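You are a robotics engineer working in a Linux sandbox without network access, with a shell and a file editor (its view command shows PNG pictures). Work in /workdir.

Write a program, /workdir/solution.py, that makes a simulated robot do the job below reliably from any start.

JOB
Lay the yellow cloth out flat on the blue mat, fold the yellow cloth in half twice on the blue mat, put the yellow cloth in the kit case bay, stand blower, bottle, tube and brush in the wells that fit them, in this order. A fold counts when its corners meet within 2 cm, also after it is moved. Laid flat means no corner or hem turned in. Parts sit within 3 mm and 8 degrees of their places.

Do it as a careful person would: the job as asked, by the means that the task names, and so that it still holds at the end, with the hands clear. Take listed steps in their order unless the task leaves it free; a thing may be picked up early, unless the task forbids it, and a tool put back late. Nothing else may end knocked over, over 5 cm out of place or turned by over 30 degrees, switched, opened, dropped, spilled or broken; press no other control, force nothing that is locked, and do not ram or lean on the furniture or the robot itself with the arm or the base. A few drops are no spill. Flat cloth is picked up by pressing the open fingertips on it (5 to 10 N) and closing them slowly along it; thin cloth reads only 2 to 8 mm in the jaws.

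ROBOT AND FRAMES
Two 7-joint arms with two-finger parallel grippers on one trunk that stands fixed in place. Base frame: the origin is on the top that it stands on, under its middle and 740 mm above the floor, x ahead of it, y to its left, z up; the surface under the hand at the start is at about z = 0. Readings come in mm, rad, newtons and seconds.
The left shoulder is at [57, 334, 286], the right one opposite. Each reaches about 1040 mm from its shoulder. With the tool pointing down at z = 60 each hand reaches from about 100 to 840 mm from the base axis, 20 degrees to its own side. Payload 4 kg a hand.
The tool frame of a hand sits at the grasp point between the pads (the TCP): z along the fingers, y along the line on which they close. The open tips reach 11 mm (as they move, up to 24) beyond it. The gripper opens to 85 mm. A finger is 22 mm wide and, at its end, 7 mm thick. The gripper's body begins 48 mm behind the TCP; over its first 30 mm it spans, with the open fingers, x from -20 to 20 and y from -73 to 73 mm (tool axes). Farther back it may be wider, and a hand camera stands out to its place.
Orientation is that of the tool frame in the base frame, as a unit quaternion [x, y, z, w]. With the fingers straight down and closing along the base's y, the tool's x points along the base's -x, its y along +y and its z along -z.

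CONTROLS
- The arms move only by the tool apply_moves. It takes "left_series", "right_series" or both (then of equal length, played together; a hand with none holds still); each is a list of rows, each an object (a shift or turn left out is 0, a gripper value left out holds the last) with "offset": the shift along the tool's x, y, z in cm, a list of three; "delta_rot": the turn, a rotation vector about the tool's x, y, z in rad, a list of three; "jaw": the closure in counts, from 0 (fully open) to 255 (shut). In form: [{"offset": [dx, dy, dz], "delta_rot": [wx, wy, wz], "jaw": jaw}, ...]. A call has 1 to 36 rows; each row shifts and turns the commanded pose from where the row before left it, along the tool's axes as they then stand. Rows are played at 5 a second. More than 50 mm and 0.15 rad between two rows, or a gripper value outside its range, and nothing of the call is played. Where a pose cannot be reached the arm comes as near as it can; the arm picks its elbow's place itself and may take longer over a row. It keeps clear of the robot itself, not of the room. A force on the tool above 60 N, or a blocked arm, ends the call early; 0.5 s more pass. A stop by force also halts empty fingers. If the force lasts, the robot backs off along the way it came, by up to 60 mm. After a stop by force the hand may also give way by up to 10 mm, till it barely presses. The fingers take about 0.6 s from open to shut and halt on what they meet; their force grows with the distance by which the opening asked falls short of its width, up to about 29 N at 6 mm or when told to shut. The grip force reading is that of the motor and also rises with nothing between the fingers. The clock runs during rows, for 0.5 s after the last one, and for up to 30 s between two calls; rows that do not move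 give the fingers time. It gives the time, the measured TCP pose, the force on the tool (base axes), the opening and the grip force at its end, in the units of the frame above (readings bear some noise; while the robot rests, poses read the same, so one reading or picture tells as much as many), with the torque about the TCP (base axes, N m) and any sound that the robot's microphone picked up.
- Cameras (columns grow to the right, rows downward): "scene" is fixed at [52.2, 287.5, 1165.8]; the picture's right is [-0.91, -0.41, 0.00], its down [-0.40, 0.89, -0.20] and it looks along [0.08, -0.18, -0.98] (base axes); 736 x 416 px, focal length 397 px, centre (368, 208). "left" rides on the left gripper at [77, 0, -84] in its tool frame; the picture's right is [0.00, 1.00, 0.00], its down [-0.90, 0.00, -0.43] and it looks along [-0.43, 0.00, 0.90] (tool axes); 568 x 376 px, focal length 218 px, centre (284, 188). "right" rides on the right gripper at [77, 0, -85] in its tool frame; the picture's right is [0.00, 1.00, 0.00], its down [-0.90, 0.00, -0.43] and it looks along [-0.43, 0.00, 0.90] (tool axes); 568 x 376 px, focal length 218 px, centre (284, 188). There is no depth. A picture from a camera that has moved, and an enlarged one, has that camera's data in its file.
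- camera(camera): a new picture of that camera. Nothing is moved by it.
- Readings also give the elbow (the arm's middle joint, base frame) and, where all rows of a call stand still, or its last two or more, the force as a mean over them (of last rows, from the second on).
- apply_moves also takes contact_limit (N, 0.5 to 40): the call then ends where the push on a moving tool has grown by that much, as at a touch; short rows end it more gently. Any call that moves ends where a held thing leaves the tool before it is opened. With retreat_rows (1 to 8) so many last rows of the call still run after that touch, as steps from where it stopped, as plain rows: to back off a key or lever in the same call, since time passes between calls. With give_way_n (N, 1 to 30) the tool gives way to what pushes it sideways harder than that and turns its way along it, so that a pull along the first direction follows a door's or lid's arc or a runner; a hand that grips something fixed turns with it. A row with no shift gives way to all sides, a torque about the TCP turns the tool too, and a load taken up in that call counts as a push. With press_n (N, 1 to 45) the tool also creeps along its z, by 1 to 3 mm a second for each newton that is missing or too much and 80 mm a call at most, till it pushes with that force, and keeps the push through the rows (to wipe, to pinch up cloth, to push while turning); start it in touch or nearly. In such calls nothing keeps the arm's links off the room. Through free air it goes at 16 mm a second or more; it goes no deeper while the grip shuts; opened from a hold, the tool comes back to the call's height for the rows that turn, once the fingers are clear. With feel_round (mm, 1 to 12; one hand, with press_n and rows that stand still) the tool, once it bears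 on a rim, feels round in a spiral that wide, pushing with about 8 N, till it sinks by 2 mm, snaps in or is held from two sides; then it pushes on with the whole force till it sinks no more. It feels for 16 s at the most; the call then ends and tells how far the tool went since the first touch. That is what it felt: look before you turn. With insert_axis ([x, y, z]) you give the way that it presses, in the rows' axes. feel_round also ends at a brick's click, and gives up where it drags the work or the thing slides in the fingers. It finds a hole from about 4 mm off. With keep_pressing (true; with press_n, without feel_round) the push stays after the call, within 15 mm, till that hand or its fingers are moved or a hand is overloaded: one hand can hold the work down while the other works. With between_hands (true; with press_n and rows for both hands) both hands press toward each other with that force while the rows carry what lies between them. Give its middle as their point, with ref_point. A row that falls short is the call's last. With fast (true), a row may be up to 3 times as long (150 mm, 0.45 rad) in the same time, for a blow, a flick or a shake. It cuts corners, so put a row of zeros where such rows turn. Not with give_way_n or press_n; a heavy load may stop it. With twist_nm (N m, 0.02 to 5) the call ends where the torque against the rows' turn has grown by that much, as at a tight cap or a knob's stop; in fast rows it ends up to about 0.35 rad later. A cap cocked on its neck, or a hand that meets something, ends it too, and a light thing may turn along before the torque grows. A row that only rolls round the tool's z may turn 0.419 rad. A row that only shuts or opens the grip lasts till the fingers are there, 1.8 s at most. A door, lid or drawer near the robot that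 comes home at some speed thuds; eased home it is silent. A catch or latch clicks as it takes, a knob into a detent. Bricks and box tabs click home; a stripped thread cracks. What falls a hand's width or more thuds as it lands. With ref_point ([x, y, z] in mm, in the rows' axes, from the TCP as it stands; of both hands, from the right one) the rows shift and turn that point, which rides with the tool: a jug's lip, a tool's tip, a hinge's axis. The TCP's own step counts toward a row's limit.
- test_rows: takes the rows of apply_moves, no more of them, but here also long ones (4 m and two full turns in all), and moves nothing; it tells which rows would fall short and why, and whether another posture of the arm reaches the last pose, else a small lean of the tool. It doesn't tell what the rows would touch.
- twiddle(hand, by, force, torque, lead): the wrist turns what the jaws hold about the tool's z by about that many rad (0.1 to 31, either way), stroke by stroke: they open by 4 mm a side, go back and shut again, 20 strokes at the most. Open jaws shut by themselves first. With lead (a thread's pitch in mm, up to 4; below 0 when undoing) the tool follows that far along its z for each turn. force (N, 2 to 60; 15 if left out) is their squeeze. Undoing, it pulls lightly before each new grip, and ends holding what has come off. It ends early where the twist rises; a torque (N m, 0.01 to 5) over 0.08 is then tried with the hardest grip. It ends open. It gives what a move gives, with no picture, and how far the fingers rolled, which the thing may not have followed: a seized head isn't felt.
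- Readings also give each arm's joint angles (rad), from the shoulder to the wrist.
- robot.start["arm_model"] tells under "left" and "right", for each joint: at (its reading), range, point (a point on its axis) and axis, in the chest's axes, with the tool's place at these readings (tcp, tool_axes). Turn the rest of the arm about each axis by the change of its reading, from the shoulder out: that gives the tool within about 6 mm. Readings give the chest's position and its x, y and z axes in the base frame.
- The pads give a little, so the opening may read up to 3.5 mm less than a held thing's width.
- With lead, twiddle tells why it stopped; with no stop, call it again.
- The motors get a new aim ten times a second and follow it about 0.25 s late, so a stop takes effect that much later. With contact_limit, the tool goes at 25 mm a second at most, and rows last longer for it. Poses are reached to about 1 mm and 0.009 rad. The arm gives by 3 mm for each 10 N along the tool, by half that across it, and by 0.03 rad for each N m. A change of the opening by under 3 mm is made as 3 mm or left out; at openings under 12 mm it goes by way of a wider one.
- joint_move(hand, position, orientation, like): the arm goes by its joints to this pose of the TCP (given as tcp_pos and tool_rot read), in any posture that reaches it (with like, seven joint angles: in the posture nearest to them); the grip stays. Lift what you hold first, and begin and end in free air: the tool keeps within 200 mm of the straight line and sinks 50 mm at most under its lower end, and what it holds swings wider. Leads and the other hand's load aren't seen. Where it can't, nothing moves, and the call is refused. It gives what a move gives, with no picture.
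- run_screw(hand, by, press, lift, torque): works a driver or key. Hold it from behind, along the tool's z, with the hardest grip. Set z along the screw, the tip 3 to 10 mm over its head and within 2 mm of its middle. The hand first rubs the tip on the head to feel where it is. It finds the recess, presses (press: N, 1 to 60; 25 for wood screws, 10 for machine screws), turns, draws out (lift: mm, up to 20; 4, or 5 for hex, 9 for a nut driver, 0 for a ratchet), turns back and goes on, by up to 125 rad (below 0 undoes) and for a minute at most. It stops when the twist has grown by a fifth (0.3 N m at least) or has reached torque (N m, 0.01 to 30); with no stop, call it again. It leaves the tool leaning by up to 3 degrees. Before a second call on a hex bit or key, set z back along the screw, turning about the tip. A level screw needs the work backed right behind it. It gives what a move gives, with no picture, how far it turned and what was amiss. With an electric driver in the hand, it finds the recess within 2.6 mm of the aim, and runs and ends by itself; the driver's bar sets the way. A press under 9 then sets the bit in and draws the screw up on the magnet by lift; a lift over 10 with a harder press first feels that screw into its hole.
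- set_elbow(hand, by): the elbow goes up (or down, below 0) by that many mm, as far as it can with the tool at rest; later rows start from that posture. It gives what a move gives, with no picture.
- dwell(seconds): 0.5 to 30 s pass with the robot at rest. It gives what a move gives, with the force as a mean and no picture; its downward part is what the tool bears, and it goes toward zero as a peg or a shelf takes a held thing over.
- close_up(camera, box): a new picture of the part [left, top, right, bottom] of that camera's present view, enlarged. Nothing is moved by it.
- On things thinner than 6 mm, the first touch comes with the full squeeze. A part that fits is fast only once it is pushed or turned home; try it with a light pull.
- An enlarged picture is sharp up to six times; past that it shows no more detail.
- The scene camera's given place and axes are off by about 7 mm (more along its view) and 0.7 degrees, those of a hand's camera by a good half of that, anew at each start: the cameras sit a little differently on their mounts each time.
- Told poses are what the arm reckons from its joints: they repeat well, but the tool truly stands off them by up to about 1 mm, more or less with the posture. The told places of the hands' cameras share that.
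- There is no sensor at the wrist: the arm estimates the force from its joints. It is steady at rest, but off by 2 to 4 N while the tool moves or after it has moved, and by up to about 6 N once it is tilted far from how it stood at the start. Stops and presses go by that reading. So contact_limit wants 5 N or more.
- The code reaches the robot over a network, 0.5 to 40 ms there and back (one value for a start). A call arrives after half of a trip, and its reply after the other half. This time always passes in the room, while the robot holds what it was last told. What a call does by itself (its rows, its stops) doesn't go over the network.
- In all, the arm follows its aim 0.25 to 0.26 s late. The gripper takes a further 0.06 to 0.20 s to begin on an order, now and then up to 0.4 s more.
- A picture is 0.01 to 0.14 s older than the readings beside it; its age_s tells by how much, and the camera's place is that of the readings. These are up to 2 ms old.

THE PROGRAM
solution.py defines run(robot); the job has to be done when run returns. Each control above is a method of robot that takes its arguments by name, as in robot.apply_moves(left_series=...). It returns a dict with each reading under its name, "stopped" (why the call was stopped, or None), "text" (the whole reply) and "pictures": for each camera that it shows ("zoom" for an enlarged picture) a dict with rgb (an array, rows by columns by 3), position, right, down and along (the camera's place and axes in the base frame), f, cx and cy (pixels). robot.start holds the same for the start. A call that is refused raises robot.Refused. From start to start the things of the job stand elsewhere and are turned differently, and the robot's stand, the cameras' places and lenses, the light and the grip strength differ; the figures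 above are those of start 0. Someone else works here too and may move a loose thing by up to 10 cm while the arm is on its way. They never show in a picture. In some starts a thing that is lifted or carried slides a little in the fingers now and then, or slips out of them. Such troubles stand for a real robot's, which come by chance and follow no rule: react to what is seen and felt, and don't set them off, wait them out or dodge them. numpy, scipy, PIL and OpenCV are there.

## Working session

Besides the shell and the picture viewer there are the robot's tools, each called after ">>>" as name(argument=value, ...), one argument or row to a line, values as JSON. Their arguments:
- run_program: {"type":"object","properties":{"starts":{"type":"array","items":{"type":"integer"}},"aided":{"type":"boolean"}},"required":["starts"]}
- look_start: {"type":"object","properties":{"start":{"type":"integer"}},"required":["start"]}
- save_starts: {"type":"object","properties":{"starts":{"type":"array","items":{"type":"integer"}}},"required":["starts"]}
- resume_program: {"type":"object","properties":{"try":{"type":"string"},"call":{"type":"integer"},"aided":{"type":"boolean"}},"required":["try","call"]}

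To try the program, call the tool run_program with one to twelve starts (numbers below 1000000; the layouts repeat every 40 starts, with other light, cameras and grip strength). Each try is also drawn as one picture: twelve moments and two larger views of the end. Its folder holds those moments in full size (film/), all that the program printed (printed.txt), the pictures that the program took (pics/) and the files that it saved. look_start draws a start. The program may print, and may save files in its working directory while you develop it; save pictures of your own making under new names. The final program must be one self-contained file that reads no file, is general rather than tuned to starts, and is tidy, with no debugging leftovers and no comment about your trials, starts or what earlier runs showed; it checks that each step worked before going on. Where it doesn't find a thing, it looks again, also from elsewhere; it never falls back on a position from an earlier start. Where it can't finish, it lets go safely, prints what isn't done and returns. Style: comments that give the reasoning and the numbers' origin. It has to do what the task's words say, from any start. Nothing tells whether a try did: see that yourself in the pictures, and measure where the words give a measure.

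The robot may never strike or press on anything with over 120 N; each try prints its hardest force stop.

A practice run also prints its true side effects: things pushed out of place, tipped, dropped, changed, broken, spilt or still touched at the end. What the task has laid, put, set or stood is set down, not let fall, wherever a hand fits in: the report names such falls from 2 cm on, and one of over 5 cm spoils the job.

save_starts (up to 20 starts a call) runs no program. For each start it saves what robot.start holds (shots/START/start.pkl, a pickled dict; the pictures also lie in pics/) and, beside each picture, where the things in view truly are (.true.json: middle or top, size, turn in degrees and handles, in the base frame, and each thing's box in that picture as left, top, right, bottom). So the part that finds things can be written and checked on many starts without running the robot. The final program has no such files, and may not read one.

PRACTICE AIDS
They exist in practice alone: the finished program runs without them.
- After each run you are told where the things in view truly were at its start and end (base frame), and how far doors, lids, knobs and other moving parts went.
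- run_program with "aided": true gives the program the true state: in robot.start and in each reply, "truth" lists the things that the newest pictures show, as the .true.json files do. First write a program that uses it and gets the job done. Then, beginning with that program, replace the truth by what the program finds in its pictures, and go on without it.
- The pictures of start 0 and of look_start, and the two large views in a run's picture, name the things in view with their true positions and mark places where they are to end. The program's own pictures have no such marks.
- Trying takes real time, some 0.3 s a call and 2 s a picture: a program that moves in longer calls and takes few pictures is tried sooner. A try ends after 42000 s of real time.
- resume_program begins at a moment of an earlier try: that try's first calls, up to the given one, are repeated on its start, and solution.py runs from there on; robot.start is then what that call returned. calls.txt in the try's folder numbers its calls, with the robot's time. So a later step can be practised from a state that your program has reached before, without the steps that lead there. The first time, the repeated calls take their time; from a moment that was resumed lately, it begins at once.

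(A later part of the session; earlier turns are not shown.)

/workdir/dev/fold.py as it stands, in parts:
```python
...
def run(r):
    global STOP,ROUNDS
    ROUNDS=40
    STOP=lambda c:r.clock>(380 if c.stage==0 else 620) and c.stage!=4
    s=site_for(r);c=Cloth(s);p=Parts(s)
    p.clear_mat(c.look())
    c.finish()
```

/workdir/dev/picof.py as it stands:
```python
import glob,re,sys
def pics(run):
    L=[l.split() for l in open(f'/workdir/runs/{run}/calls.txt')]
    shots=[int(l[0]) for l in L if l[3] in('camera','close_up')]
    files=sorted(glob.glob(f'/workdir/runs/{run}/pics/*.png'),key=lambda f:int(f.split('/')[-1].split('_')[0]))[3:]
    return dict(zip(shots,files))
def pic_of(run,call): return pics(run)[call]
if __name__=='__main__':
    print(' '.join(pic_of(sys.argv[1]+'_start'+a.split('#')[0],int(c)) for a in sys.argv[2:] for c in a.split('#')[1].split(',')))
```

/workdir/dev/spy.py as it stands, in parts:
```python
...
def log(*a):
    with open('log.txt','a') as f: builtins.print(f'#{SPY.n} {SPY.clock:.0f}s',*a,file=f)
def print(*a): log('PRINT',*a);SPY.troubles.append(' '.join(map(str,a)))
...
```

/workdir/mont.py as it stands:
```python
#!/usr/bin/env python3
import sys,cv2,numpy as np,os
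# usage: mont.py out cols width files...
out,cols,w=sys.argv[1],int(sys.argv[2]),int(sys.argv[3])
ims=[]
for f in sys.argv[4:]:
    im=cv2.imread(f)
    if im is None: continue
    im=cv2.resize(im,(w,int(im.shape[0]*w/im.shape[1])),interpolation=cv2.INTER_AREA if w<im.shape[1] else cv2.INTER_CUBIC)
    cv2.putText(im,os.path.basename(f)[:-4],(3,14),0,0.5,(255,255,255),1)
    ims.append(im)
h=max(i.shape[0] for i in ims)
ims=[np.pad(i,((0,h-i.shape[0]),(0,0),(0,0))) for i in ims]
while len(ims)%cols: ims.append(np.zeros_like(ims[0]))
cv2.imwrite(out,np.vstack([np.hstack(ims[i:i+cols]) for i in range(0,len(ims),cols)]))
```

```bash
cd /workdir; cat fl; for s in 20 100 140 80 17 23 16 0 66; do echo "== $s"; grep -E "STAGE|sides|lack|pulled|laid|PRINT|pinch|half|landed|released|depths|shut|dragged|pushed" runs/060_start$s/log.txt | awk '/STAGE 1/{f=1} f' | cut -c1-150 | sed 's/\[[0-9-]*,[0-9-]*,[0-9-]*\] \[.*\]$//' ; done | head -230
```

```text
#!/bin/bash
# fl RUN_start [width]: the folding episodes
awk '/ STAGE [1-3]/{f=1} {if(f)print} / STAGE [04]/{f=0}' /workdir/runs/$1/log.txt | grep -vE "look o|unwind|shift|OFF|hanging| way " | tr -d "'" | sed 's/PRINT Trying again/T/; s/ top / t/; s/ open / o/' | cut -c1-${2:-135}
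== 20
#185 273s STAGE 1 [[496,-110,6],[522,190,2],[214,220,1],[204,-91,1]] top 13 open 0.95 
#185 273s lack [10,21,2,15,20,7]
#189 281s pulled [[511,-110,2],[520,193,1],[214,221,1],[207,-85,1]] top 9 open 0.94  
#193 289s pulled [[508,-110,2],[523,204,3],[210,218,1],[198,-97,1]] top 8 open 1.0  
#205 298s sides [[314,312],[314,313]] 4.1 0 1.027 -9
#205 298s STAGE 1 [[508,-110,2],[523,204,3],[210,218,1],[198,-97,1]] top 8 open 1.0 
#205 298s lack [1,1,-1,0,3,0]
#211 317s pinch [2.0, 2.0]
#213 325s laid [[551,-80,4],[550,-81,1],[235,-77,4],[240,-80,3]] top 15 open 0.49 MISS1 6 
#226 337s sides [[154,153],[318,311]] 5.1 0 0.507 24
#226 337s STAGE 2 [[552,-76,4],[551,-78,1],[236,-76,4],[241,-78,3]] top 10 open 0.51 MISS1 5
#236 350s shut [[553,-74,26],[551,-77,21],[248,-80,4],[254,-82,3]] top 28 open 0.49 MISS1 6 
#241 361s half [[288,-73,141],[289,-75,136],[511,-78,1],[504,-83,3]] top 142 open 0.37 MISS1 9 
#243 361s depths [20,22]
#249 367s landed [[501,-78,31],[499,-81,26],[512,-77,1],[504,-83,3]] top 32 open 0.26 MISS1 10 MISS2 32 
#253 370s released [[511,-82,9],[512,-84,6],[512,-78,1],[504,-83,2]] top 15 open 0.27 MISS1 9 MISS2 10 
#265 382s sides [[157,157],[156,158]] 5.8 1 0.258 -14
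#265 382s STAGE 3 [[511,-82,9],[512,-84,6],[512,-78,1],[504,-83,2]] top 15 open 0.27 MISS1 9 MISS2 10
#270 392s pushed [[561,-76,4],[561,-78,0],[555,-72,-10],[551,-78,-5]] top 15 open 0.26 MISS1 9 MISS2 16 
#280 405s shut [[560,-71,38],[559,-72,35],[548,-68,15],[543,-69,7]] top 40 open 0.23 MISS1 9 MISS2 35 
#283 417s laid [[427,286,47],[427,285,44],[423,292,23],[422,293,13]] top 51 open 0.22 MISS1 10 MISS2 35 
#298 436s sides [[151,149],[162,159]] 12.0 0 0.251 -74
#298 436s STAGE 4 [[452,285,25],[454,284,22],[453,289,13],[447,287,5]] top 25 open 0.25 MISS1 10 MISS2 21
== 100
#177 242s STAGE 1 [[198,-111,2],[221,189,1],[520,190,1],[497,-118,1]] top 12 open 0.96 
#177 242s lack [25,5,10,7,14,11]
#181 250s pulled [[195,-109,7],[220,195,3],[523,194,4],[497,-117,1]] top 13 open 0.95  
#185 259s pulled [[184,-87,6],[212,206,74],[498,202,1],[488,-107,1]] top 83 open 0.93  
#198 274s sides [[304,306],[305,307]] 9.5 0 0.978 -43
#198 274s STAGE 1 [[175,-78,6],[187,228,1],[490,211,1],[481,-99,1]] top 9 open 0.95 
#198 274s lack [4,16,7,6,5,11]
#202 282s pulled [[176,-80,6],[187,227,1],[492,210,1],[481,-101,1]] top 9 open 0.95  
#206 291s pulled [[172,-85,5],[193,224,1],[500,217,4],[478,-95,1]] top 10 open 0.96  
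#218 300s sides [[306,308],[306,311]] 8.3 0 0.994 -33
#218 300s STAGE 1 [[172,-85,5],[193,224,1],[500,217,4],[478,-95,1]] top 10 open 0.96 
#224 324s pinch [2.0, 2.0]
#226 331s laid [[245,-80,6],[249,-77,4],[562,-75,-10],[555,-79,-6]] top 20 open 0.49 MISS1 9 
#239 343s sides [[152,153],[313,308]] 8.6 1 0.497 25
#239 343s STAGE 2 [[246,-79,6],[250,-77,4],[562,-72,-11],[555,-74,-6]] top 20 open 0.49 MISS1 9
#249 356s shut [[263,-89,6],[267,-87,4],[547,-71,13],[556,-73,29]] top 30 open 0.48 MISS1 18 
#254 367s half [[497,-91,1],[489,-93,3],[289,-69,129],[289,-71,147]] top 147 open 0.36 MISS1 18 
#256 367s depths [24,29]
#262 374s landed [[504,-89,2],[496,-91,3],[481,-83,20],[489,-84,36]] top 37 open 0.26 MISS1 18 MISS2 37 
#266 377s released [[504,-89,1],[498,-91,2],[505,-83,6],[504,-86,19]] top 20 open 0.27 MISS1 13 MISS2 19 
#278 389s sides [[153,161],[159,160]] 5.7 0 0.262 -23
#278 389s STAGE 3 [[504,-89,1],[498,-91,2],[505,-83,6],[504,-86,19]] top 20 open 0.27 MISS1 13 MISS2 19
#283 399s pushed [[549,-92,-7],[546,-95,-2],[552,-88,-6],[556,-89,7]] top 18 open 0.26 MISS1 14 MISS2 16 
#293 412s shut [[554,-81,24],[552,-88,22],[553,-84,20],[558,-85,32]] top 38 open 0.23 MISS1 10 MISS2 13 
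#296 425s laid [[424,293,33],[423,287,30],[424,290,30],[425,288,42]] top 48 open 0.2 MISS1 10 MISS2 12 
#309 441s sides [[148,157],[164,155]] 4.4 0 0.254 -67
#309 441s STAGE 4 [[458,287,10],[454,286,13],[462,292,9],[463,290,19]] top 22 open 0.25 MISS1 10 MISS2 12
== 140
#143 196s STAGE 1 [[212,234,1],[520,198,1],[492,-103,1],[195,-73,1]] top 13 open 0.95 
#143 196s lack [6,21,7,11,17,4]
#147 204s pulled [[214,233,1],[526,209,1],[495,-106,1],[186,-80,1]] top 9 open 0.98  
#159 213s sides [[313,308],[311,310]] 3.8 0 1.01 -7
#159 213s STAGE 1 [[214,233,1],[526,209,1],[495,-106,1],[186,-80,1]] top 9 open 0.98 
#159 213s lack [5,-1,0,-1,4,2]
#166 239s pinch [2.1, 1.6]
#169 248s laid [[239,-79,1],[556,-79,-2],[553,-83,0],[242,-81,1]] top 15 open 0.49 MISS1 5 
#182 259s sides [[154,155],[313,309]] 4.4 0 0.505 23
#182 259s STAGE 2 [[240,-80,1],[556,-79,-3],[553,-82,-1],[242,-82,1]] top 10 open 0.51 MISS1 5
#192 272s shut [[248,-81,1],[552,-77,23],[553,-80,26],[251,-83,1]] top 26 open 0.5 MISS1 4 
#197 283s half [[511,-89,2],[288,-73,140],[288,-77,142],[509,-91,2]] top 142 open 0.38 MISS1 4 
#199 283s depths [22,22]
#205 289s landed [[514,-88,2],[501,-85,29],[502,-89,32],[512,-91,2]] top 32 open 0.26 MISS1 5 MISS2 32 
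#209 293s released [[514,-88,2],[515,-88,4],[514,-92,4],[512,-91,2]] top 16 open 0.26 MISS1 3 MISS2 5 
#221 304s sides [[154,157],[158,157]] 2.8 0 0.257 -14
#221 304s STAGE 3 [[514,-88,2],[515,-88,4],[514,-92,4],[512,-91,2]] top 16 open 0.26 MISS1 3 MISS2 5
#226 313s pushed [[554,-90,0],[555,-90,1],[554,-93,2],[552,-92,0]] top 18 open 0.25 MISS1 3 MISS2 4 
#236 326s shut [[552,-89,23],[553,-90,26],[553,-95,27],[550,-91,19]] top 40 open 0.23 MISS1 5 MISS2 9 
#239 338s laid [[423,284,30],[423,283,32],[423,278,33],[423,283,26]] top 49 open 0.21 MISS1 5 MISS2 9 
#254 358s sides [[154,151],[162,155]] 4.1 0 0.255 -70
#254 358s STAGE 4 [[449,282,7],[450,282,9],[447,278,9],[448,280,6]] top 21 open 0.25 MISS1 4 MISS2 5
== 80
#177 246s STAGE 1 [[222,-115,1],[201,197,1],[510,215,1],[520,-97,1]] top 11 open 0.97 
#177 246s lack [11,6,4,3,13,5]
#181 254s pulled [[211,-113,3],[202,197,1],[510,215,1],[520,-98,1]] top 8 open 0.97  
#193 263s sides [[305,307],[315,307]] 5.4 0 0.995 -9
#193 263s STAGE 1 [[211,-113,3],[202,197,1],[510,215,1],[520,-98,1]] top 8 open 0.97 
#193 263s lack [13,0,5,2,3,8]
#197 271s pulled [[217,-115,3],[199,198,1],[509,210,1],[528,-104,1]] top 7 open 0.98  
#210 286s sides [[309,308],[314,308]] 4.2 0 1.005 -3
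#210 286s STAGE 1 [[217,-115,3],[199,198,1],[509,210,1],[528,-104,1]] top 7 open 0.98 
#216 300s pinch [1.7, 2.0]
#218 308s laid [[247,-81,9],[238,-78,11],[552,-78,-4],[558,-66,-5]] top 16 open 0.48 MISS1 13 
#231 319s sides [[154,151],[320,310]] 6.9 0 0.504 24
#231 319s STAGE 2 [[245,-72,9],[237,-70,11],[550,-70,-2],[556,-58,-2]] top 15 open 0.5 MISS1 13
#241 332s shut [[252,-76,8],[242,-72,11],[547,-69,14],[552,-58,23]] top 23 open 0.5 MISS1 15 
#246 343s half [[501,-87,1],[511,-79,1],[289,-76,131],[289,-65,141]] top 141 open 0.37 MISS1 15 
#251 344s depths [17,24]
#257 351s landed [[497,-88,1],[508,-80,1],[492,-84,20],[497,-73,30]] top 30 open 0.26 MISS1 16 MISS2 33 
#261 354s released [[498,-87,1],[511,-79,1],[503,-87,5],[509,-79,7]] top 21 open 0.26 MISS1 15 MISS2 15 
#273 366s sides [[156,158],[157,157]] 7.8 1 0.258 -16
#273 366s STAGE 3 [[498,-87,1],[511,-79,1],[503,-87,5],[509,-79,7]] top 21 open 0.26 MISS1 15 MISS2 15
#278 375s pushed [[550,-74,-7],[557,-64,-14],[557,-73,-3],[563,-65,-2]] top 18 open 0.26 MISS1 14 MISS2 17 
#288 388s shut [[553,-72,21],[548,-63,14],[558,-71,31],[559,-63,38]] top 38 open 0.23 MISS1 12 MISS2 26 
#291 400s laid [[427,285,33],[426,295,26],[428,284,44],[429,291,51]] top 53 open 0.22 MISS1 12 MISS2 25 
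#304 414s sides [[160,156],[161,157]] 7.1 0 0.263 -62
#304 414s STAGE 4 [[461,287,5],[470,295,5],[462,287,12],[463,293,13]] top 22 open 0.26 MISS1 12 MISS2 13
== 17
#203 279s STAGE 1 [[158,-66,1],[163,241,1],[473,244,2],[463,-60,2]] top 10 open 0.98 
#203 279s lack [19,0,8,8,7,3]
#215 286s sides [[307,308],[310,315]] 8.8 0 1.003 -58
#215 286s STAGE 1 [[158,-66,1],[163,241,1],[473,244,2],[463,-60,2]] top 10 open 0.98 
#215 286s lack [19,1,9,9,7,3]
#227 293s sides [[308,308],[310,316]] 8.8 0 1.003 -59
#227 293s STAGE 1 [[158,-66,1],[163,241,1],[473,244,2],[463,-60,2]] top 10 open 0.98 
#233 313s pinch [1.9, 1.6]
#236 322s laid [[240,-81,5],[243,-78,2],[556,-77,-7],[549,-77,5]] top 19 open 0.49 MISS1 14 
#249 333s sides [[149,153],[318,311]] 6.7 0 0.498 24
#249 333s STAGE 2 [[241,-77,4],[244,-75,1],[556,-72,-8],[550,-71,5]] top 19 open 0.5 MISS1 14
#259 346s shut [[250,-81,4],[253,-79,2],[553,-71,23],[549,-71,18]] top 23 open 0.49 MISS1 6 
#264 357s half [[508,-84,5],[503,-85,5],[289,-71,139],[289,-71,132]] top 139 open 0.36 MISS1 7 
#266 357s depths [22,24]
#272 363s landed [[508,-84,6],[504,-85,5],[496,-78,28],[493,-78,23]] top 28 open 0.26 MISS1 6 MISS2 26 
#276 366s released [[508,-84,6],[504,-85,5],[512,-80,6],[501,-81,10]] top 16 open 0.26 MISS1 9 MISS2 12 
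#288 378s sides [[157,156],[157,156]] 4.0 0 0.258 -15
#288 378s STAGE 3 [[508,-84,6],[504,-85,5],[512,-80,6],[501,-81,10]] top 16 open 0.26 MISS1 9 MISS2 12
#293 387s pushed [[555,-82,-17],[555,-81,-11],[565,-79,-9],[557,-78,6]] top 12 open 0.25 MISS1 17 MISS2 23 
#303 400s shut [[549,-79,-10],[547,-78,12],[551,-74,20],[558,-74,35]] top 35 open 0.22 MISS1 22 MISS2 46 
#306 412s laid [[430,287,12],[422,287,19],[423,290,28],[424,289,43]] top 47 open 0.21 MISS1 15 MISS2 32 
#319 426s sides [[155,131],[164,152]] 16.6 1 0.234 -73
#319 426s STAGE 0 [[433,284,12],[439,291,5],[454,294,14],[451,290,28]] top 40 open 0.23 MISS1 15 MISS2 26
== 23
#191 272s STAGE 1 [[514,199,1],[200,198,1],[202,-110,4],[506,-112,2]] top 8 open 0.98 
#191 272s lack [10,4,8,4,6,1]
#195 280s pulled [[518,201,5],[203,199,1],[199,-109,7],[506,-110,2]] top 8 open 0.98  
#199 288s pulled [[514,201,5],[199,206,1],[198,-107,6],[509,-113,2]] top 7 open 0.99  
#211 299s sides [[313,312],[313,313]] 3.3 0 1.024 -18
#211 299s STAGE 1 [[514,201,5],[199,206,1],[198,-107,6],[509,-113,2]] top 7 open 0.99 
#211 299s lack [-1,2,3,0,0,-2]
#217 318s pinch [2.3, 2.0]
#219 326s laid [[555,-79,-4],[238,-78,1],[243,-80,7],[555,-79,2]] top 15 open 0.49 MISS1 8 
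#232 337s sides [[156,156],[317,311]] 4.6 0 0.514 25
#232 337s STAGE 2 [[555,-76,-4],[238,-77,1],[243,-78,8],[555,-76,2]] top 9 open 0.51 MISS1 9
#242 350s shut [[552,-76,22],[249,-78,1],[256,-80,9],[554,-74,25]] top 25 open 0.49 MISS1 11 
#247 361s half [[289,-75,139],[508,-87,4],[503,-90,4],[289,-74,141]] top 142 open 0.37 MISS1 6 
#249 361s depths [21,24]
#255 368s landed [[497,-86,28],[509,-86,4],[504,-90,4],[498,-85,31]] top 32 open 0.25 MISS1 6 MISS2 29 
#259 371s released [[512,-88,7],[510,-87,4],[504,-90,4],[511,-87,11]] top 15 open 0.26 MISS1 7 MISS2 10 
#271 383s sides [[157,156],[159,156]] 4.6 0 0.259 -14
#271 383s STAGE 3 [[512,-88,7],[510,-87,4],[504,-90,4],[511,-87,11]] top 15 open 0.26 MISS1 7 MISS2 10
#276 392s pushed [[559,-82,4],[557,-81,2],[551,-84,-2],[559,-81,8]] top 17 open 0.25 MISS1 8 MISS2 13 
#286 405s shut [[556,-81,29],[554,-79,25],[550,-84,17],[556,-80,31]] top 33 open 0.23 MISS1 10 MISS2 16 
#289 417s laid [[423,282,38],[423,285,36],[422,282,26],[423,283,40]] top 45 open 0.2 MISS1 10 MISS2 14 
#304 436s sides [[140,149],[161,157]] 4.1 0 0.242 -83
#304 436s STAGE 0 [[448,283,13],[447,285,9],[440,281,7],[447,285,15]] top 28 open 0.23 MISS1 8 MISS2 11
== 16
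#164 236s STAGE 1 [[214,216,4],[209,-90,10],[508,-107,4],[521,198,1]] top 14 open 0.96 
#164 236s lack [7,19,9,10,9,9]
#168 244s pulled [[215,216,1],[213,-91,10],[514,-112,4],[523,196,1]] top 11 open 0.95  
#172 252s pulled [[206,209,1],[199,-105,10],[507,-113,3],[523,200,1]] top 10 open 1.0  
#184 262s sides [[311,313],[313,312]] 4.7 0 1.02 -11
#184 262s STAGE 1 [[206,209,1],[199,-105,10],[507,-113,3],[523,200,1]] top 10 open 1.0 
#184 262s lack [6,-2,3,1,2,0]
#191 302s pinch [1.6, 1.6]
#193 310s laid [[240,-78,7],[243,-80,13],[552,-80,4],[556,-79,-3]] top 15 open 0.48 MISS1 8 
#206 321s sides [[153,154],[314,311]] 4.4 0 0.504 22
#206 321s STAGE 2 [[240,-77,7],[242,-79,13],[552,-79,5],[555,-79,-2]] top 13 open 0.51 MISS1 8
#216 334s shut [[251,-80,7],[254,-82,13],[553,-77,22],[553,-77,22]] top 23 open 0.49 MISS1 7 
#221 345s half [[506,-87,1],[505,-91,1],[289,-73,138],[290,-73,139]] top 139 open 0.36 MISS1 4 
#223 345s depths [21,22]
#229 351s landed [[509,-86,1],[507,-90,1],[496,-84,28],[497,-84,29]] top 30 open 0.26 MISS1 4 MISS2 31 
#233 355s released [[509,-87,1],[507,-90,1],[506,-88,10],[510,-88,8]] top 14 open 0.26 MISS1 4 MISS2 10 
#245 366s sides [[156,158],[158,157]] 3.6 0 0.259 -17
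#245 366s STAGE 3 [[509,-87,1],[507,-90,1],[506,-88,10],[510,-88,8]] top 14 open 0.26 MISS1 4 MISS2 10
#250 376s pushed [[549,-77,-25],[542,-81,-25],[563,-77,-13],[564,-77,-16]] top 11 open 0.24 MISS1 8 MISS2 25 
#260 389s shut [[546,-80,-17],[541,-82,-21],[551,-77,17],[550,-75,17]] top 28 open 0.22 MISS1 7 MISS2 40 
#263 401s laid [[410,286,4],[337,243,36],[426,285,26],[425,287,25]] top 38 open 0.27  MISS2 99 
#276 415s sides [[185,142],[189,151]] 19.0 1 0.283 -79
#276 415s STAGE 0 [[412,285,5],[336,244,35],[454,283,12],[452,286,11]] top 35 open 0.3  MISS2 126
== 0
#237 346s STAGE 1 [[489,189,1],[184,231,1],[145,-81,1],[451,-122,1]] top 9 open 0.98 
#237 346s lack [2,9,0,1,8,8]
#241 353s pulled [[491,187,1],[184,229,1],[147,-84,1],[453,-125,1]] top 9 open 0.98  
#245 361s pulled [[494,190,1],[188,225,1],[141,-88,1],[451,-119,1]] top 11 open 0.97  
#257 370s sides [[309,307],[309,307]] 3.9 0 0.995 -41
#257 370s STAGE 1 [[494,190,1],[188,225,1],[141,-88,1],[451,-119,1]] top 11 open 0.97 
#257 370s lack [11,-3,-3,2,4,8]
#261 378s pulled [[492,187,1],[185,227,1],[146,-87,1],[456,-125,1]] top 9 open 0.99  
#274 393s sides [[310,309],[311,310]] 3.8 0 1.008 -42
#274 393s STAGE 1 [[492,187,1],[185,227,1],[146,-87,1],[456,-125,1]] top 9 open 0.99 
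#280 412s pinch [2.0, 2.0]
#283 422s laid [[563,-64,-8],[558,-67,-5],[242,-75,7],[251,-81,6]] top 19 open 0.47 MISS1 11 
#296 434s sides [[159,145],[314,307]] 9.9 0 0.493 26
#296 434s STAGE 2 [[565,-50,-12],[561,-55,-8],[246,-76,6],[254,-81,6]] top 16 open 0.49 MISS1 9
#304 441s PRINT Trying again: the cloth's end doesn't overhang the table
#318 455s sides [[159,145],[313,306]] 10.0 0 0.492 26
#318 455s STAGE 2 [[565,-50,-12],[561,-55,-8],[246,-76,6],[254,-81,6]] top 16 open 0.49 MISS1 9
#326 462s PRINT Trying again: the cloth's end doesn't overhang the table
#340 476s sides [[159,146],[314,307]] 10.1 1 0.492 26
#340 476s STAGE 2 [[565,-50,-12],[561,-55,-8],[246,-76,6],[254,-81,6]] top 16 open 0.49 MISS1 9
#348 483s PRINT Trying again: the cloth's end doesn't overhang the table
#362 498s sides [[159,145],[313,307]] 9.9 0 0.492 27
#362 498s STAGE 2 [[565,-50,-12],[561,-55,-8],[246,-76,6],[254,-81,6]] top 16 open 0.49 MISS1 9
#368 509s pinch [1.5, 2.9]
#372 530s pinch [1.5]
#384 550s PRINT Trying again: a move ended early: stopped in row 4 (left hand): the held thing left the tool; the commanded pose is now the measured o
#398 562s sides [[90,114],[173,203]] 34.8 2 0.191 -109
#398 562s STAGE 0 [[352,3,1],[353,15,3],[233,73,3],[217,6,1]] top 76 open 0.21 MISS1 69 MISS2 138
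== 66
#216 272s STAGE 1 [[193,197,6],[493,194,1],[503,-110,2],[208,-110,2]] top 11 open 0.95 
#216 272s lack [6,25,5,10,16,12]
#220 279s pulled [[192,198,5],[493,196,1],[512,-112,1],[208,-110,2]] top 10 open 0.96  
#224 288s pulled [[211,203,6],[512,211,1],[518,-98,1],[208,-105,2]] top 10 open 0.97  
#236 297s sides [[308,306],[308,307]] 6.1 0 0.988 -13
#236 297s STAGE 1 [[211,203,6],[512,211,1],[518,-98,1],[208,-105,2]] top 10 open 0.97 
#236 297s lack [12,3,5,3,3,11]
#240 304s pulled [[221,213,6],[523,220,1],[526,-90,1],[217,-95,2]] top 10 open 0.95  
#244 313s pulled [[218,219,5],[521,218,1],[533,-94,1],[221,-93,2]] top 12 open 0.97  
#257 326s sides [[309,308],[309,309]] 4.4 0 1.001 0
#257 326s STAGE 1 [[218,219,5],[521,218,1],[533,-94,1],[221,-93,2]] top 12 open 0.97 
#263 354s pinch [1.7, 1.7]
#265 362s laid [[242,-75,1],[552,-72,9],[565,-68,5],[250,-81,3]] top 14 open 0.48 MISS1 14 
#278 374s sides [[157,153],[317,311]] 9.7 2 0.507 34
#278 374s STAGE 2 [[249,-76,1],[559,-54,0],[569,-50,-3],[257,-81,3]] top 15 open 0.51 MISS1 11
#288 387s shut [[263,-61,1],[553,-53,26],[550,-46,22],[271,-66,3]] top 33 open 0.48 MISS1 10 
#293 398s half [[503,-65,5],[288,-65,143],[288,-59,137],[490,-80,1]] top 151 open 0.36 MISS1 20 
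#300 409s half [[506,-67,5],[290,-65,143],[289,-58,137],[493,-81,1]] top 150 open 0.36 MISS1 20 
#307 419s half [[502,-68,5],[286,-65,144],[286,-58,138],[488,-81,1]] top 151 open 0.36 MISS1 20 
#309 419s PRINT Trying again: the lower half didn't come to lie straight
#329 457s sides [[149,118],[205,241]] 40.8 3 0.295 -81
#329 457s STAGE 0 [[386,24,1],[302,24,31],[283,12,15],[381,7,2]] top 54 open 0.3 MISS1 28 MISS2 105
```

```bash
cd /workdir; L() { ls runs/060_start$1/o*.png | tail -$2 | head -1; }; python3 mont.py /tmp/h.png 4 390 $(L 20 1) $(L 100 1) $(L 80 1) $(L 23 1) $(L 17 1) $(L 0 2) $(L 66 2) $(L 140 3); grep -E "corner|ready" runs/060_start0/log.txt | tail -12 | cut -c1-140;  ./fl 060_start66 | tail -22
```

```text
#108 121s corner [343,-34,24] 30.0 [0,0] [39,44,59,188]
#300 441s corner left [552,87]
#301 441s corner right [563,-58]
#304 441s ready [[565,-50,-12],[561,-55,-8],[246,-76,6],[254,-81,6]] top 16 open 0.49 MISS1 9 [528,74,77] [85.1, 85.1]
#322 462s corner left [552,88]
#323 462s corner right [563,-58]
#326 462s ready [[565,-50,-12],[561,-55,-8],[246,-76,6],[254,-81,6]] top 16 open 0.49 MISS1 9 [527,74,77] [85.1, 85.1]
#344 483s corner left [552,87]
#345 483s corner right [563,-58]
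#348 483s ready [[565,-50,-12],[561,-55,-8],[246,-76,6],[254,-81,6]] top 16 open 0.49 MISS1 9 [527,73,77] [85.1, 85.1]
#369 512s corner [267,57,24] 30.0 [0,0] [133,136,313,316]
#257 326s sides [[309,308],[309,309]] 4.4 0 1.001 0
#257 326s STAGE 1 [[218,219,5],[521,218,1],[533,-94,1],[221,-93,2]] t12 o0.97 
#263 354s pinch [1.7, 1.7]
#265 362s laid [[242,-75,1],[552,-72,9],[565,-68,5],[250,-81,3]] t14 o0.48 MISS1 14 [534,63,3] [1.7, 1.7]
#278 374s sides [[157,153],[317,311]] 9.7 2 0.507 34
#278 374s STAGE 2 [[249,-76,1],[559,-54,0],[569,-50,-3],[257,-81,3]] t15 o0.51 MISS1 11
#282 381s corner left [557,85]
#283 381s corner right [569,-60]
#286 381s ready [[249,-76,1],[559,-54,0],[569,-50,-3],[257,-81,3]] t15 o0.51 MISS1 11 [526,83,76] [85.2, 84.7]
#288 387s shut [[263,-61,1],[553,-53,26],[550,-46,22],[271,-66,3]] t33 o0.48 MISS1 10 [541,74,6] [2.4, 2.4]
#293 398s half [[503,-65,5],[288,-65,143],[288,-59,137],[490,-80,1]] t151 o0.36 MISS1 20 [287,60,120] [2.4, 1.9]
#294 398s corner left [507,76]
#295 398s corner right [505,-79]
#300 409s half [[506,-67,5],[290,-65,143],[289,-58,137],[493,-81,1]] t150 o0.36 MISS1 20 [288,60,120] [2.4, 1.9]
#301 409s corner left [507,76]
#302 409s corner right [508,-80]
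#307 419s half [[502,-68,5],[286,-65,144],[286,-58,138],[488,-81,1]] t151 o0.36 MISS1 20 [287,61,120] [2.4, 1.9]
#308 419s corner left [502,76]
#309 419s corner right [503,-80]
#309 419s T: the lower half didnt come to lie straight
#329 457s sides [[149,118],[205,241]] 40.8 3 0.295 -81
#329 457s STAGE 0 [[386,24,1],[302,24,31],[283,12,15],[381,7,2]] t54 o0.3 MISS1 28 MISS2 105
```

View /tmp/h.png

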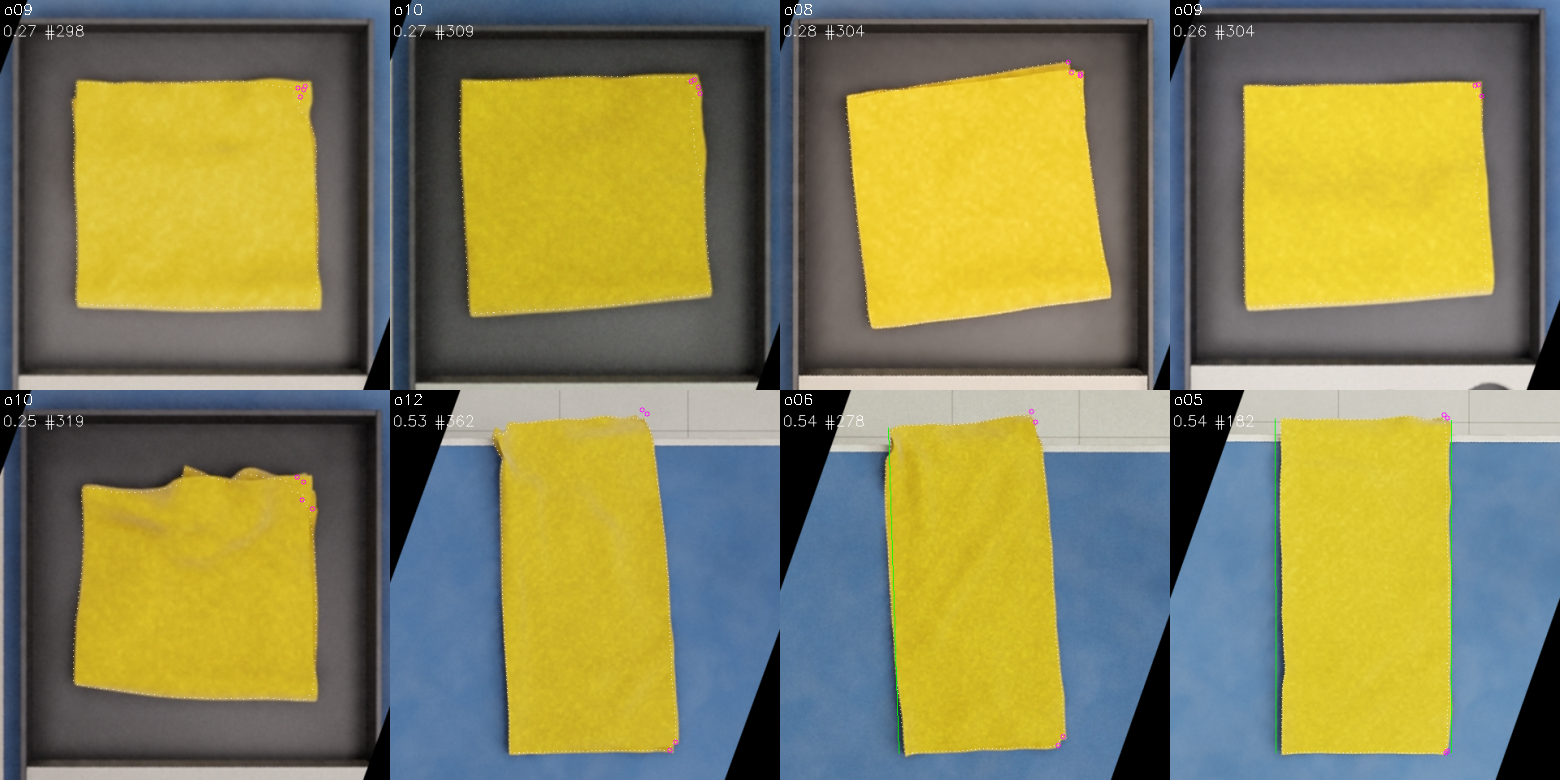

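```bash
cd /workdir/dev; python3 - <<'E'
from picof import *
import subprocess
fs=[]
for s in (20,100,140,80,17,23,16,0,66):
    L=open(f'/workdir/runs/060_start{s}/log.txt').read().split('\n')
    i=[k for k,l in enumerate(L) if 'STAGE 2' in l][0]
    n=[int(l.split()[0][1:]) for l in L[i:] if 'corner left' in l][0]
    fs.append(pics(f'060_start{s}')[n])
    print(s,[l[:90] for l in L[:i] if ' way ' in l][-1])
subprocess.run(['python3','/workdir/mont.py','/tmp/h.png','3','520']+fs)
E
```

```text
20 #208 302s way 4 [(-3, 0), (-3, 0), (0, 0), (0, 0)]
100 #221 304s way 4 [(-2, 0), (-2, 0), (0, 0), (0, 0)]
140 #163 219s way 4 [(-4, 0), (-4, 0), (0, 0), (0, 0)]
80 #213 290s way 4 [(2, 0), (2, 0), (0, 0), (0, 0)]
17 #230 298s way 4 [(0, 0), (0, 0), (0, 0), (0, 0)]
23 #214 303s way 4 [(-2, 0), (-2, 0), (0, 0), (0, 0)]
16 #188 268s way 4 [(-2, 0), (-2, 0), (0, 0), (0, 0)]
0 #277 396s way 15 [(84, 0), (-96, 0), (0, 0), (-180, 0)]
66 #260 330s way 4 [(0, 0), (0, 0), (0, 0), (0, 0)]
```

View /tmp/h.png

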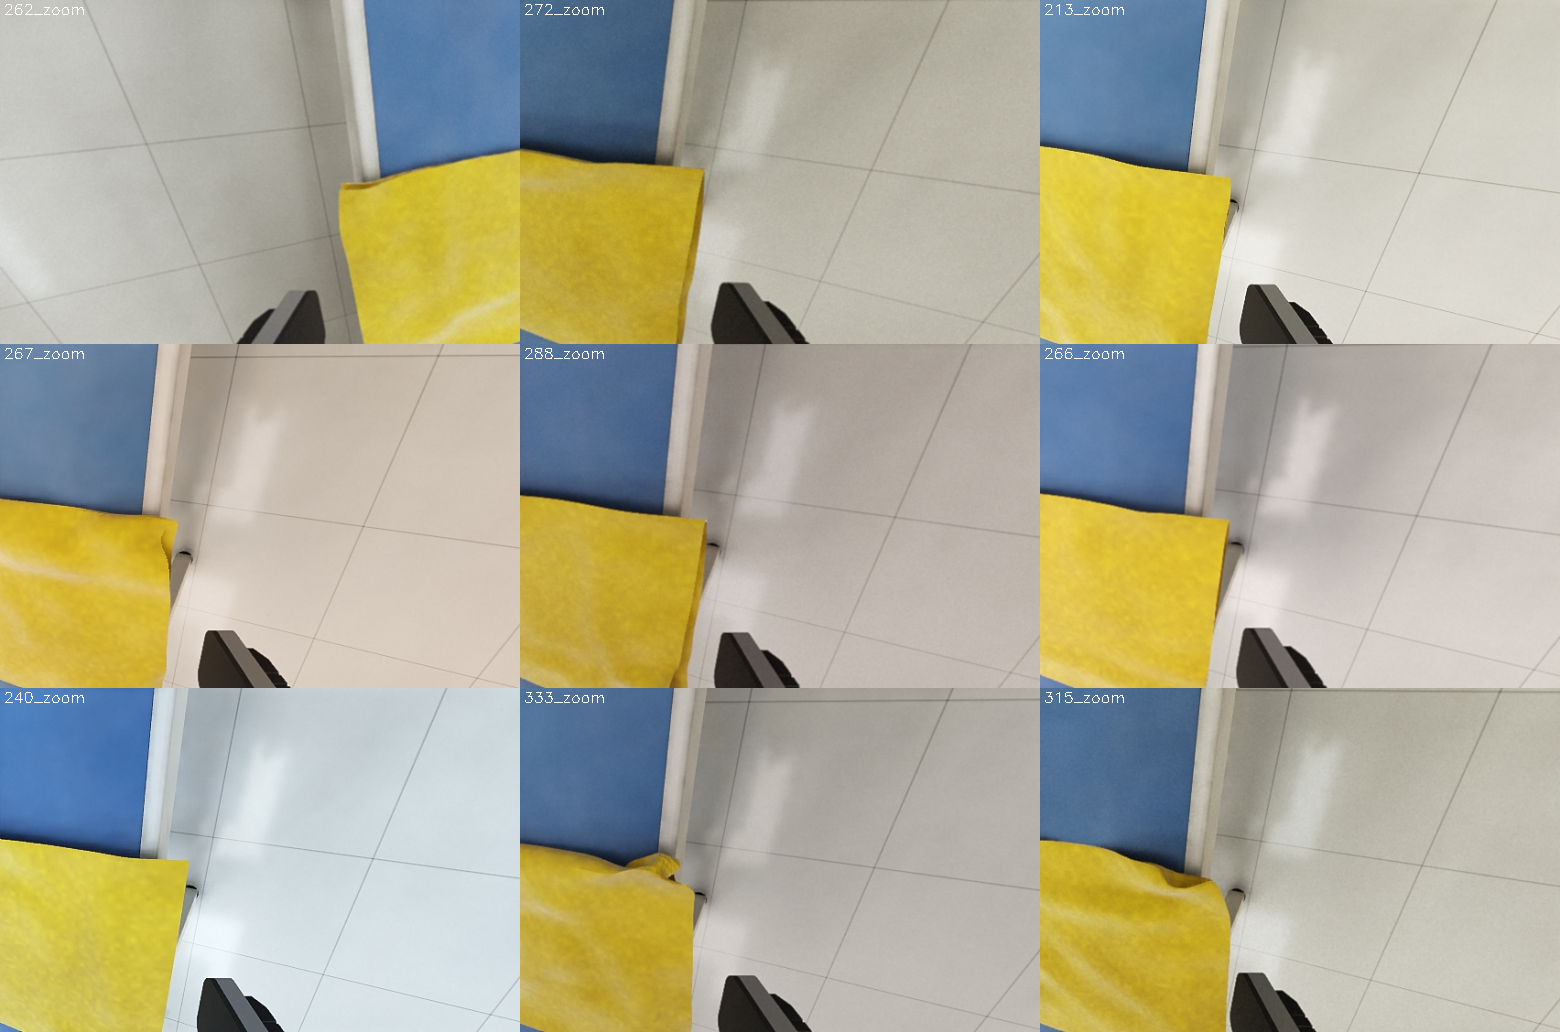

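```bash
cd /workdir; for s in 20 100 140 80 17 23 16 66; do echo "== $s"; grep -E " (shut|laid|half|landed) " runs/060_start$s/log.txt | awk '{printf "%s %s %s | ", $3, $(NF-1), $NF}'; echo; done; for s in 60 40 15 0 17; do echo "== $s"; grep -vE "look o|unwind|shift|OFF|hanging| way |locate|pick|grip|hold|stands" runs/060_start$s/log.txt | awk '/STAGE 1/{exit} 1' | tr -d "'" | sed 's/PRINT Trying again/T/; s/ top / t/; s/ open / o/; s/\[\[.*\]\] t/t/' | cut -c1-120; done
```

```text
== 20
laid [2.0, 2.0] | shut [2.0, 2.0] | half [2.0, 2.0] | landed [2.0, 2.0] | shut [3.3, 3.6] | laid [3.3, 3.6] | 
== 100
laid [2.0, 2.0] | shut [2.0, 2.4] | half [2.0, 2.4] | landed [2.0, 2.4] | shut [5.2, 3.2] | laid [4.8, 3.2] | 
== 140
laid [2.1, 1.6] | shut [2.3, 2.3] | half [2.3, 2.3] | landed [2.3, 2.3] | shut [3.1, 3.1] | laid [3.1, 3.1] | 
== 80
laid [1.7, 2.0] | shut [2.3, 2.3] | half [2.3, 2.3] | landed [2.3, 2.3] | shut [3.2, 4.1] | laid [3.2, 3.2] | 
== 17
laid [1.9, 1.6] | shut [2.4, 1.9] | half [1.9, 1.9] | landed [1.9, 1.9] | shut [2.7, 3.5] | laid [2.7, 3.2] | 
== 23
laid [2.3, 2.0] | shut [2.3, 2.0] | half [2.3, 2.0] | landed [2.3, 2.0] | shut [2.6, 3.3] | laid [2.6, 3.3] | 
== 16
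laid [1.6, 1.6] | shut [2.0, 2.4] | half [2.0, 2.4] | landed [2.0, 2.4] | shut [8.4, 2.8] | laid [8.8, 2.8] | 
== 66
laid [1.7, 1.7] | shut [2.4, 2.4] | half [2.4, 1.9] | half [2.4, 1.9] | half [2.4, 1.9] | PRINT lie straight | 
== 60
#70 60s sides [[110,50],[206,267]] 18.9 2 0.182 -178
#70 60s STAGE 0 t69 o0.21 
#70 60s corner [227,-40,24] 30.0 [0,0] [27,29,93,211]
#74 70s pinch [2.0]
#98 100s tips [[257,7],[277,6],[259,5],[293,4]]
#98 100s no reach [413,16,244] -45
#100 120s snatch 277 7.8 42 [347,17,212] -62 2.0
#101 124s level 255 [1.6, 2.0]
#116 141s sides [[260,195],[325,158]] 27.3 3 0.526 -105
#116 141s STAGE 0 t30 o0.52 
#116 141s corner [203,157,26] 30.0 [1,-12] [91,134,240,278]
#120 157s pinch [2.0]
#144 187s tips [[221,6],[242,6],[241,5],[211,3]]
#147 210s snatch 221 5.6 109 [389,-33,292] -62 2.0
#148 214s level 192 [2.0, 2.0]
#163 232s sides [[232,111],[307,201]] 31.2 3 0.423 -133
#163 232s STAGE 0 t27 o0.41 
#163 232s spread 252 faces 172 to 180
#170 243s pinch [3.2, 2.0]
#171 246s spread 126 faces -79 to 0
#177 256s pinch [1.6, 3.2]
#178 260s spread 127 faces 19 to 0
#184 270s pinch [2.0, 1.6]
#201 303s sides [[235,130],[201,167]] 31.9 3 0.325 -14
#201 303s STAGE 0 t55 o0.33 
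#201 303s spread 188 faces 147 to 180
#207 314s pinch [1.6, 2.0]
#225 354s sides [[226,181],[246,172]] 28.4 3 0.411 -109
#225 354s STAGE 0 t39 o0.41 
#225 354s spread 154 faces -176 to 180
#231 365s pinch [2.8, 2.0]
#232 369s corner [379,154,24] 30.0 [0,0] [39,120,159,224]
#235 390s pinch [2.0]
#260 424s tips [[306,6],[283,4],[290,3],[271,2]]
#263 454s snatch 306 2.4 98 [377,-30,195] -62 2.4
#264 457s level 281 [2.0, 2.4]
#279 480s sides [[113,267],[293,322]] 17.2 3 0.582 -78
#279 480s STAGE 0 t25 o0.57 
== 40
#92 103s    ! [stopped in row 19 (right hand): the held thing left the tool; the commanded pose is now the measured one]
#92 103s T: a move ended early: stopped in row 19 (right hand): the held thing left the tool; the commanded pose is now 
#92 103s PRINT While letting go: the brush isnt in the hand
#130 141s sides [[77,78],[184,227]] 15.2 3 0.164 -139
#130 141s STAGE 0 t65 o0.19 
#130 141s corner [364,-30,24] 30.0 [0,0] [27,56,69,186]
#134 157s pinch [1.2]
#158 187s tips []
#172 199s sides [[104,62],[196,239]] 24.1 1 0.182 -135
#172 199s STAGE 0 t58 o0.2 
#172 199s corner [315,147,24] 40.0 [0,0] [22,133,166,217]
#176 213s pinch [2.1]
#200 243s tips [[302,6],[270,5],[287,5],[292,5]]
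#203 256s snatch 302 3.0 80 [383,-7,194] -62 0.0
#206 278s snatch 270 4.6 39 [374,39,218] -62 2.1
#207 282s level 249 [2.1, 1.6]
#222 306s sides [[307,281],[278,315]] 8.9 0 0.906 -44
#222 306s STAGE 0 t20 o0.89 
#222 306s lack [27,29,37,4,10,27]
#226 312s pulled t20 o0.89  [442,183,71] [0.0, 0.0]
#230 320s pulled t77 o0.86  [204,171,71] [0.0, 0.0]
#244 336s sides [[295,184],[281,329]] 22.5 1 0.759 -107
#244 336s STAGE 0 t44 o0.75 
#244 336s spread 310 faces -2 to 0
#250 344s pinch [2.3, 1.6]
#252 356s    ! [stopped in row 9 (right hand): the held thing left the tool; the commanded pose is now the measured one]
#252 356s T: a move ended early: stopped in row 9 (right hand): the held thing left the tool; the commanded pose is now 
#271 382s sides [[194,166],[174,216]] 65.0 4 0.252 -45
#271 382s STAGE 0 t48 o0.27 
== 15
#95 103s sides [[92,91],[218,229]] 30.5 2 0.192 -205
#95 103s STAGE 0 t65 o0.21 
#95 103s corner [245,107,24] 30.0 [0,0] [38,122,130,217]
#99 114s pinch [1.9]
#123 145s tips [[290,8],[261,6],[248,5],[325,3]]
#125 158s snatch 290 6.6 73 [394,14,205] -51 1.9
#126 163s level 266 [1.9, 1.9]
#142 187s sides [[166,129],[320,432]] 56.2 3 0.479 -183
#142 187s STAGE 0 t27 o0.47 
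#142 187s corner [258,-179,24] 30.0 [0,0] [34,136,230,370]
#145 196s pinch [1.6]
#169 227s tips [[287,5],[263,4],[300,3],[239,2]]
#172 244s snatch 287 3.0 63 [386,17,205] -62 0.0
#176 259s snatch 263 2.9 69 [380,3,231] -62 0.0
#180 275s snatch 300 1.9 30 [363,35,187] -70 0.0
#203 315s sides [[131,100],[255,239]] 34.9 3 0.281 -20
#203 315s STAGE 0 t35 o0.29 
#203 315s corner [498,-6,24] 40.0 [0,0] [22,47,169,249]
#206 325s pinch [1.6]
#230 356s tips [[295,4],[290,4],[285,4],[328,3]]
#233 380s snatch 295 3.5 30 [367,44,192] -62 2.9
#234 385s level 274 [1.6, 2.9]
#248 399s sides [[229,70],[217,427]] 28.9 2 0.364 -157
#248 399s STAGE 0 t43 o0.37 
== 0
#108 121s sides [[94,61],[187,227]] 15.8 2 0.166 -139
#108 121s STAGE 0 t65 o0.19 
#108 121s corner [343,-34,24] 30.0 [0,0] [39,44,59,188]
#112 138s pinch [1.5]
#136 168s tips [[253,6],[308,5],[264,5],[344,3]]
#139 192s snatch 253 6.1 63 [380,12,240] -62 2.4
#140 196s level 230 [1.5, 2.4]
#155 219s sides [[157,236],[262,295]] 20.4 2 0.559 -111
#155 219s STAGE 0 t30 o0.56 
#155 219s spread 258 faces -23 to 0
#162 230s pinch [2.0, 2.0]
#177 252s sides [[320,279],[304,304]] 12.6 1 0.946 -26
#177 252s STAGE 0 t18 o0.92 
#177 252s sweep left [511,-88] 13
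#192 268s sides [[320,278],[304,305]] 12.2 0 0.947 -26
#192 268s STAGE 0 t18 o0.92 
#192 268s spread 304 faces -93 to 180
#198 278s pinch [2.4, 0.0]
#200 286s pinch [2.0, 2.0]
#216 316s sides [[288,301],[306,311]] 11.3 0 0.953 -21
#216 316s STAGE 0 t21 o0.93 
#216 316s lack [21,6,7,5,13,13]
#220 324s pulled t19 o0.94  [492,145,70] [0.0, 0.0]
#224 333s pulled t83 o0.95  [225,182,71] [0.0, 0.0]
#237 346s sides [[308,308],[311,309]] 5.3 0 1.001 -45
== 17
#95 95s sides [[88,53],[257,279]] 18.7 2 0.198 -228
#95 95s STAGE 0 t53 o0.22 
#95 95s corner [252,175,26] 30.0 [-4,-11] [61,127,162,246]
#99 106s pinch [1.6]
#123 135s tips [[263,6],[269,5],[272,4],[292,3]]
#125 155s snatch 263 5.1 64 [383,12,231] -62 7.3
#126 159s level 239 [1.6, 7.6]
#141 182s sides [[187,204],[252,264]] 16.5 1 0.524 -132
#141 182s STAGE 0 t29 o0.51 
#141 182s spread 237 faces -10 to 0
#148 193s pinch [2.4, 1.9]
#163 215s sides [[256,253],[303,300]] 11.8 1 0.8 -4
#163 215s STAGE 0 t31 o0.78 
#163 215s spread 302 faces -90 to 180
#169 224s pinch [1.9, 1.6]
#185 255s sides [[306,313],[313,308]] 13.4 1 1.0 -24
#185 255s STAGE 0 t11 o0.97 
#185 255s sweep right [199,209] 13
#203 279s sides [[307,308],[310,316]] 9.1 0 1.003 -58
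```

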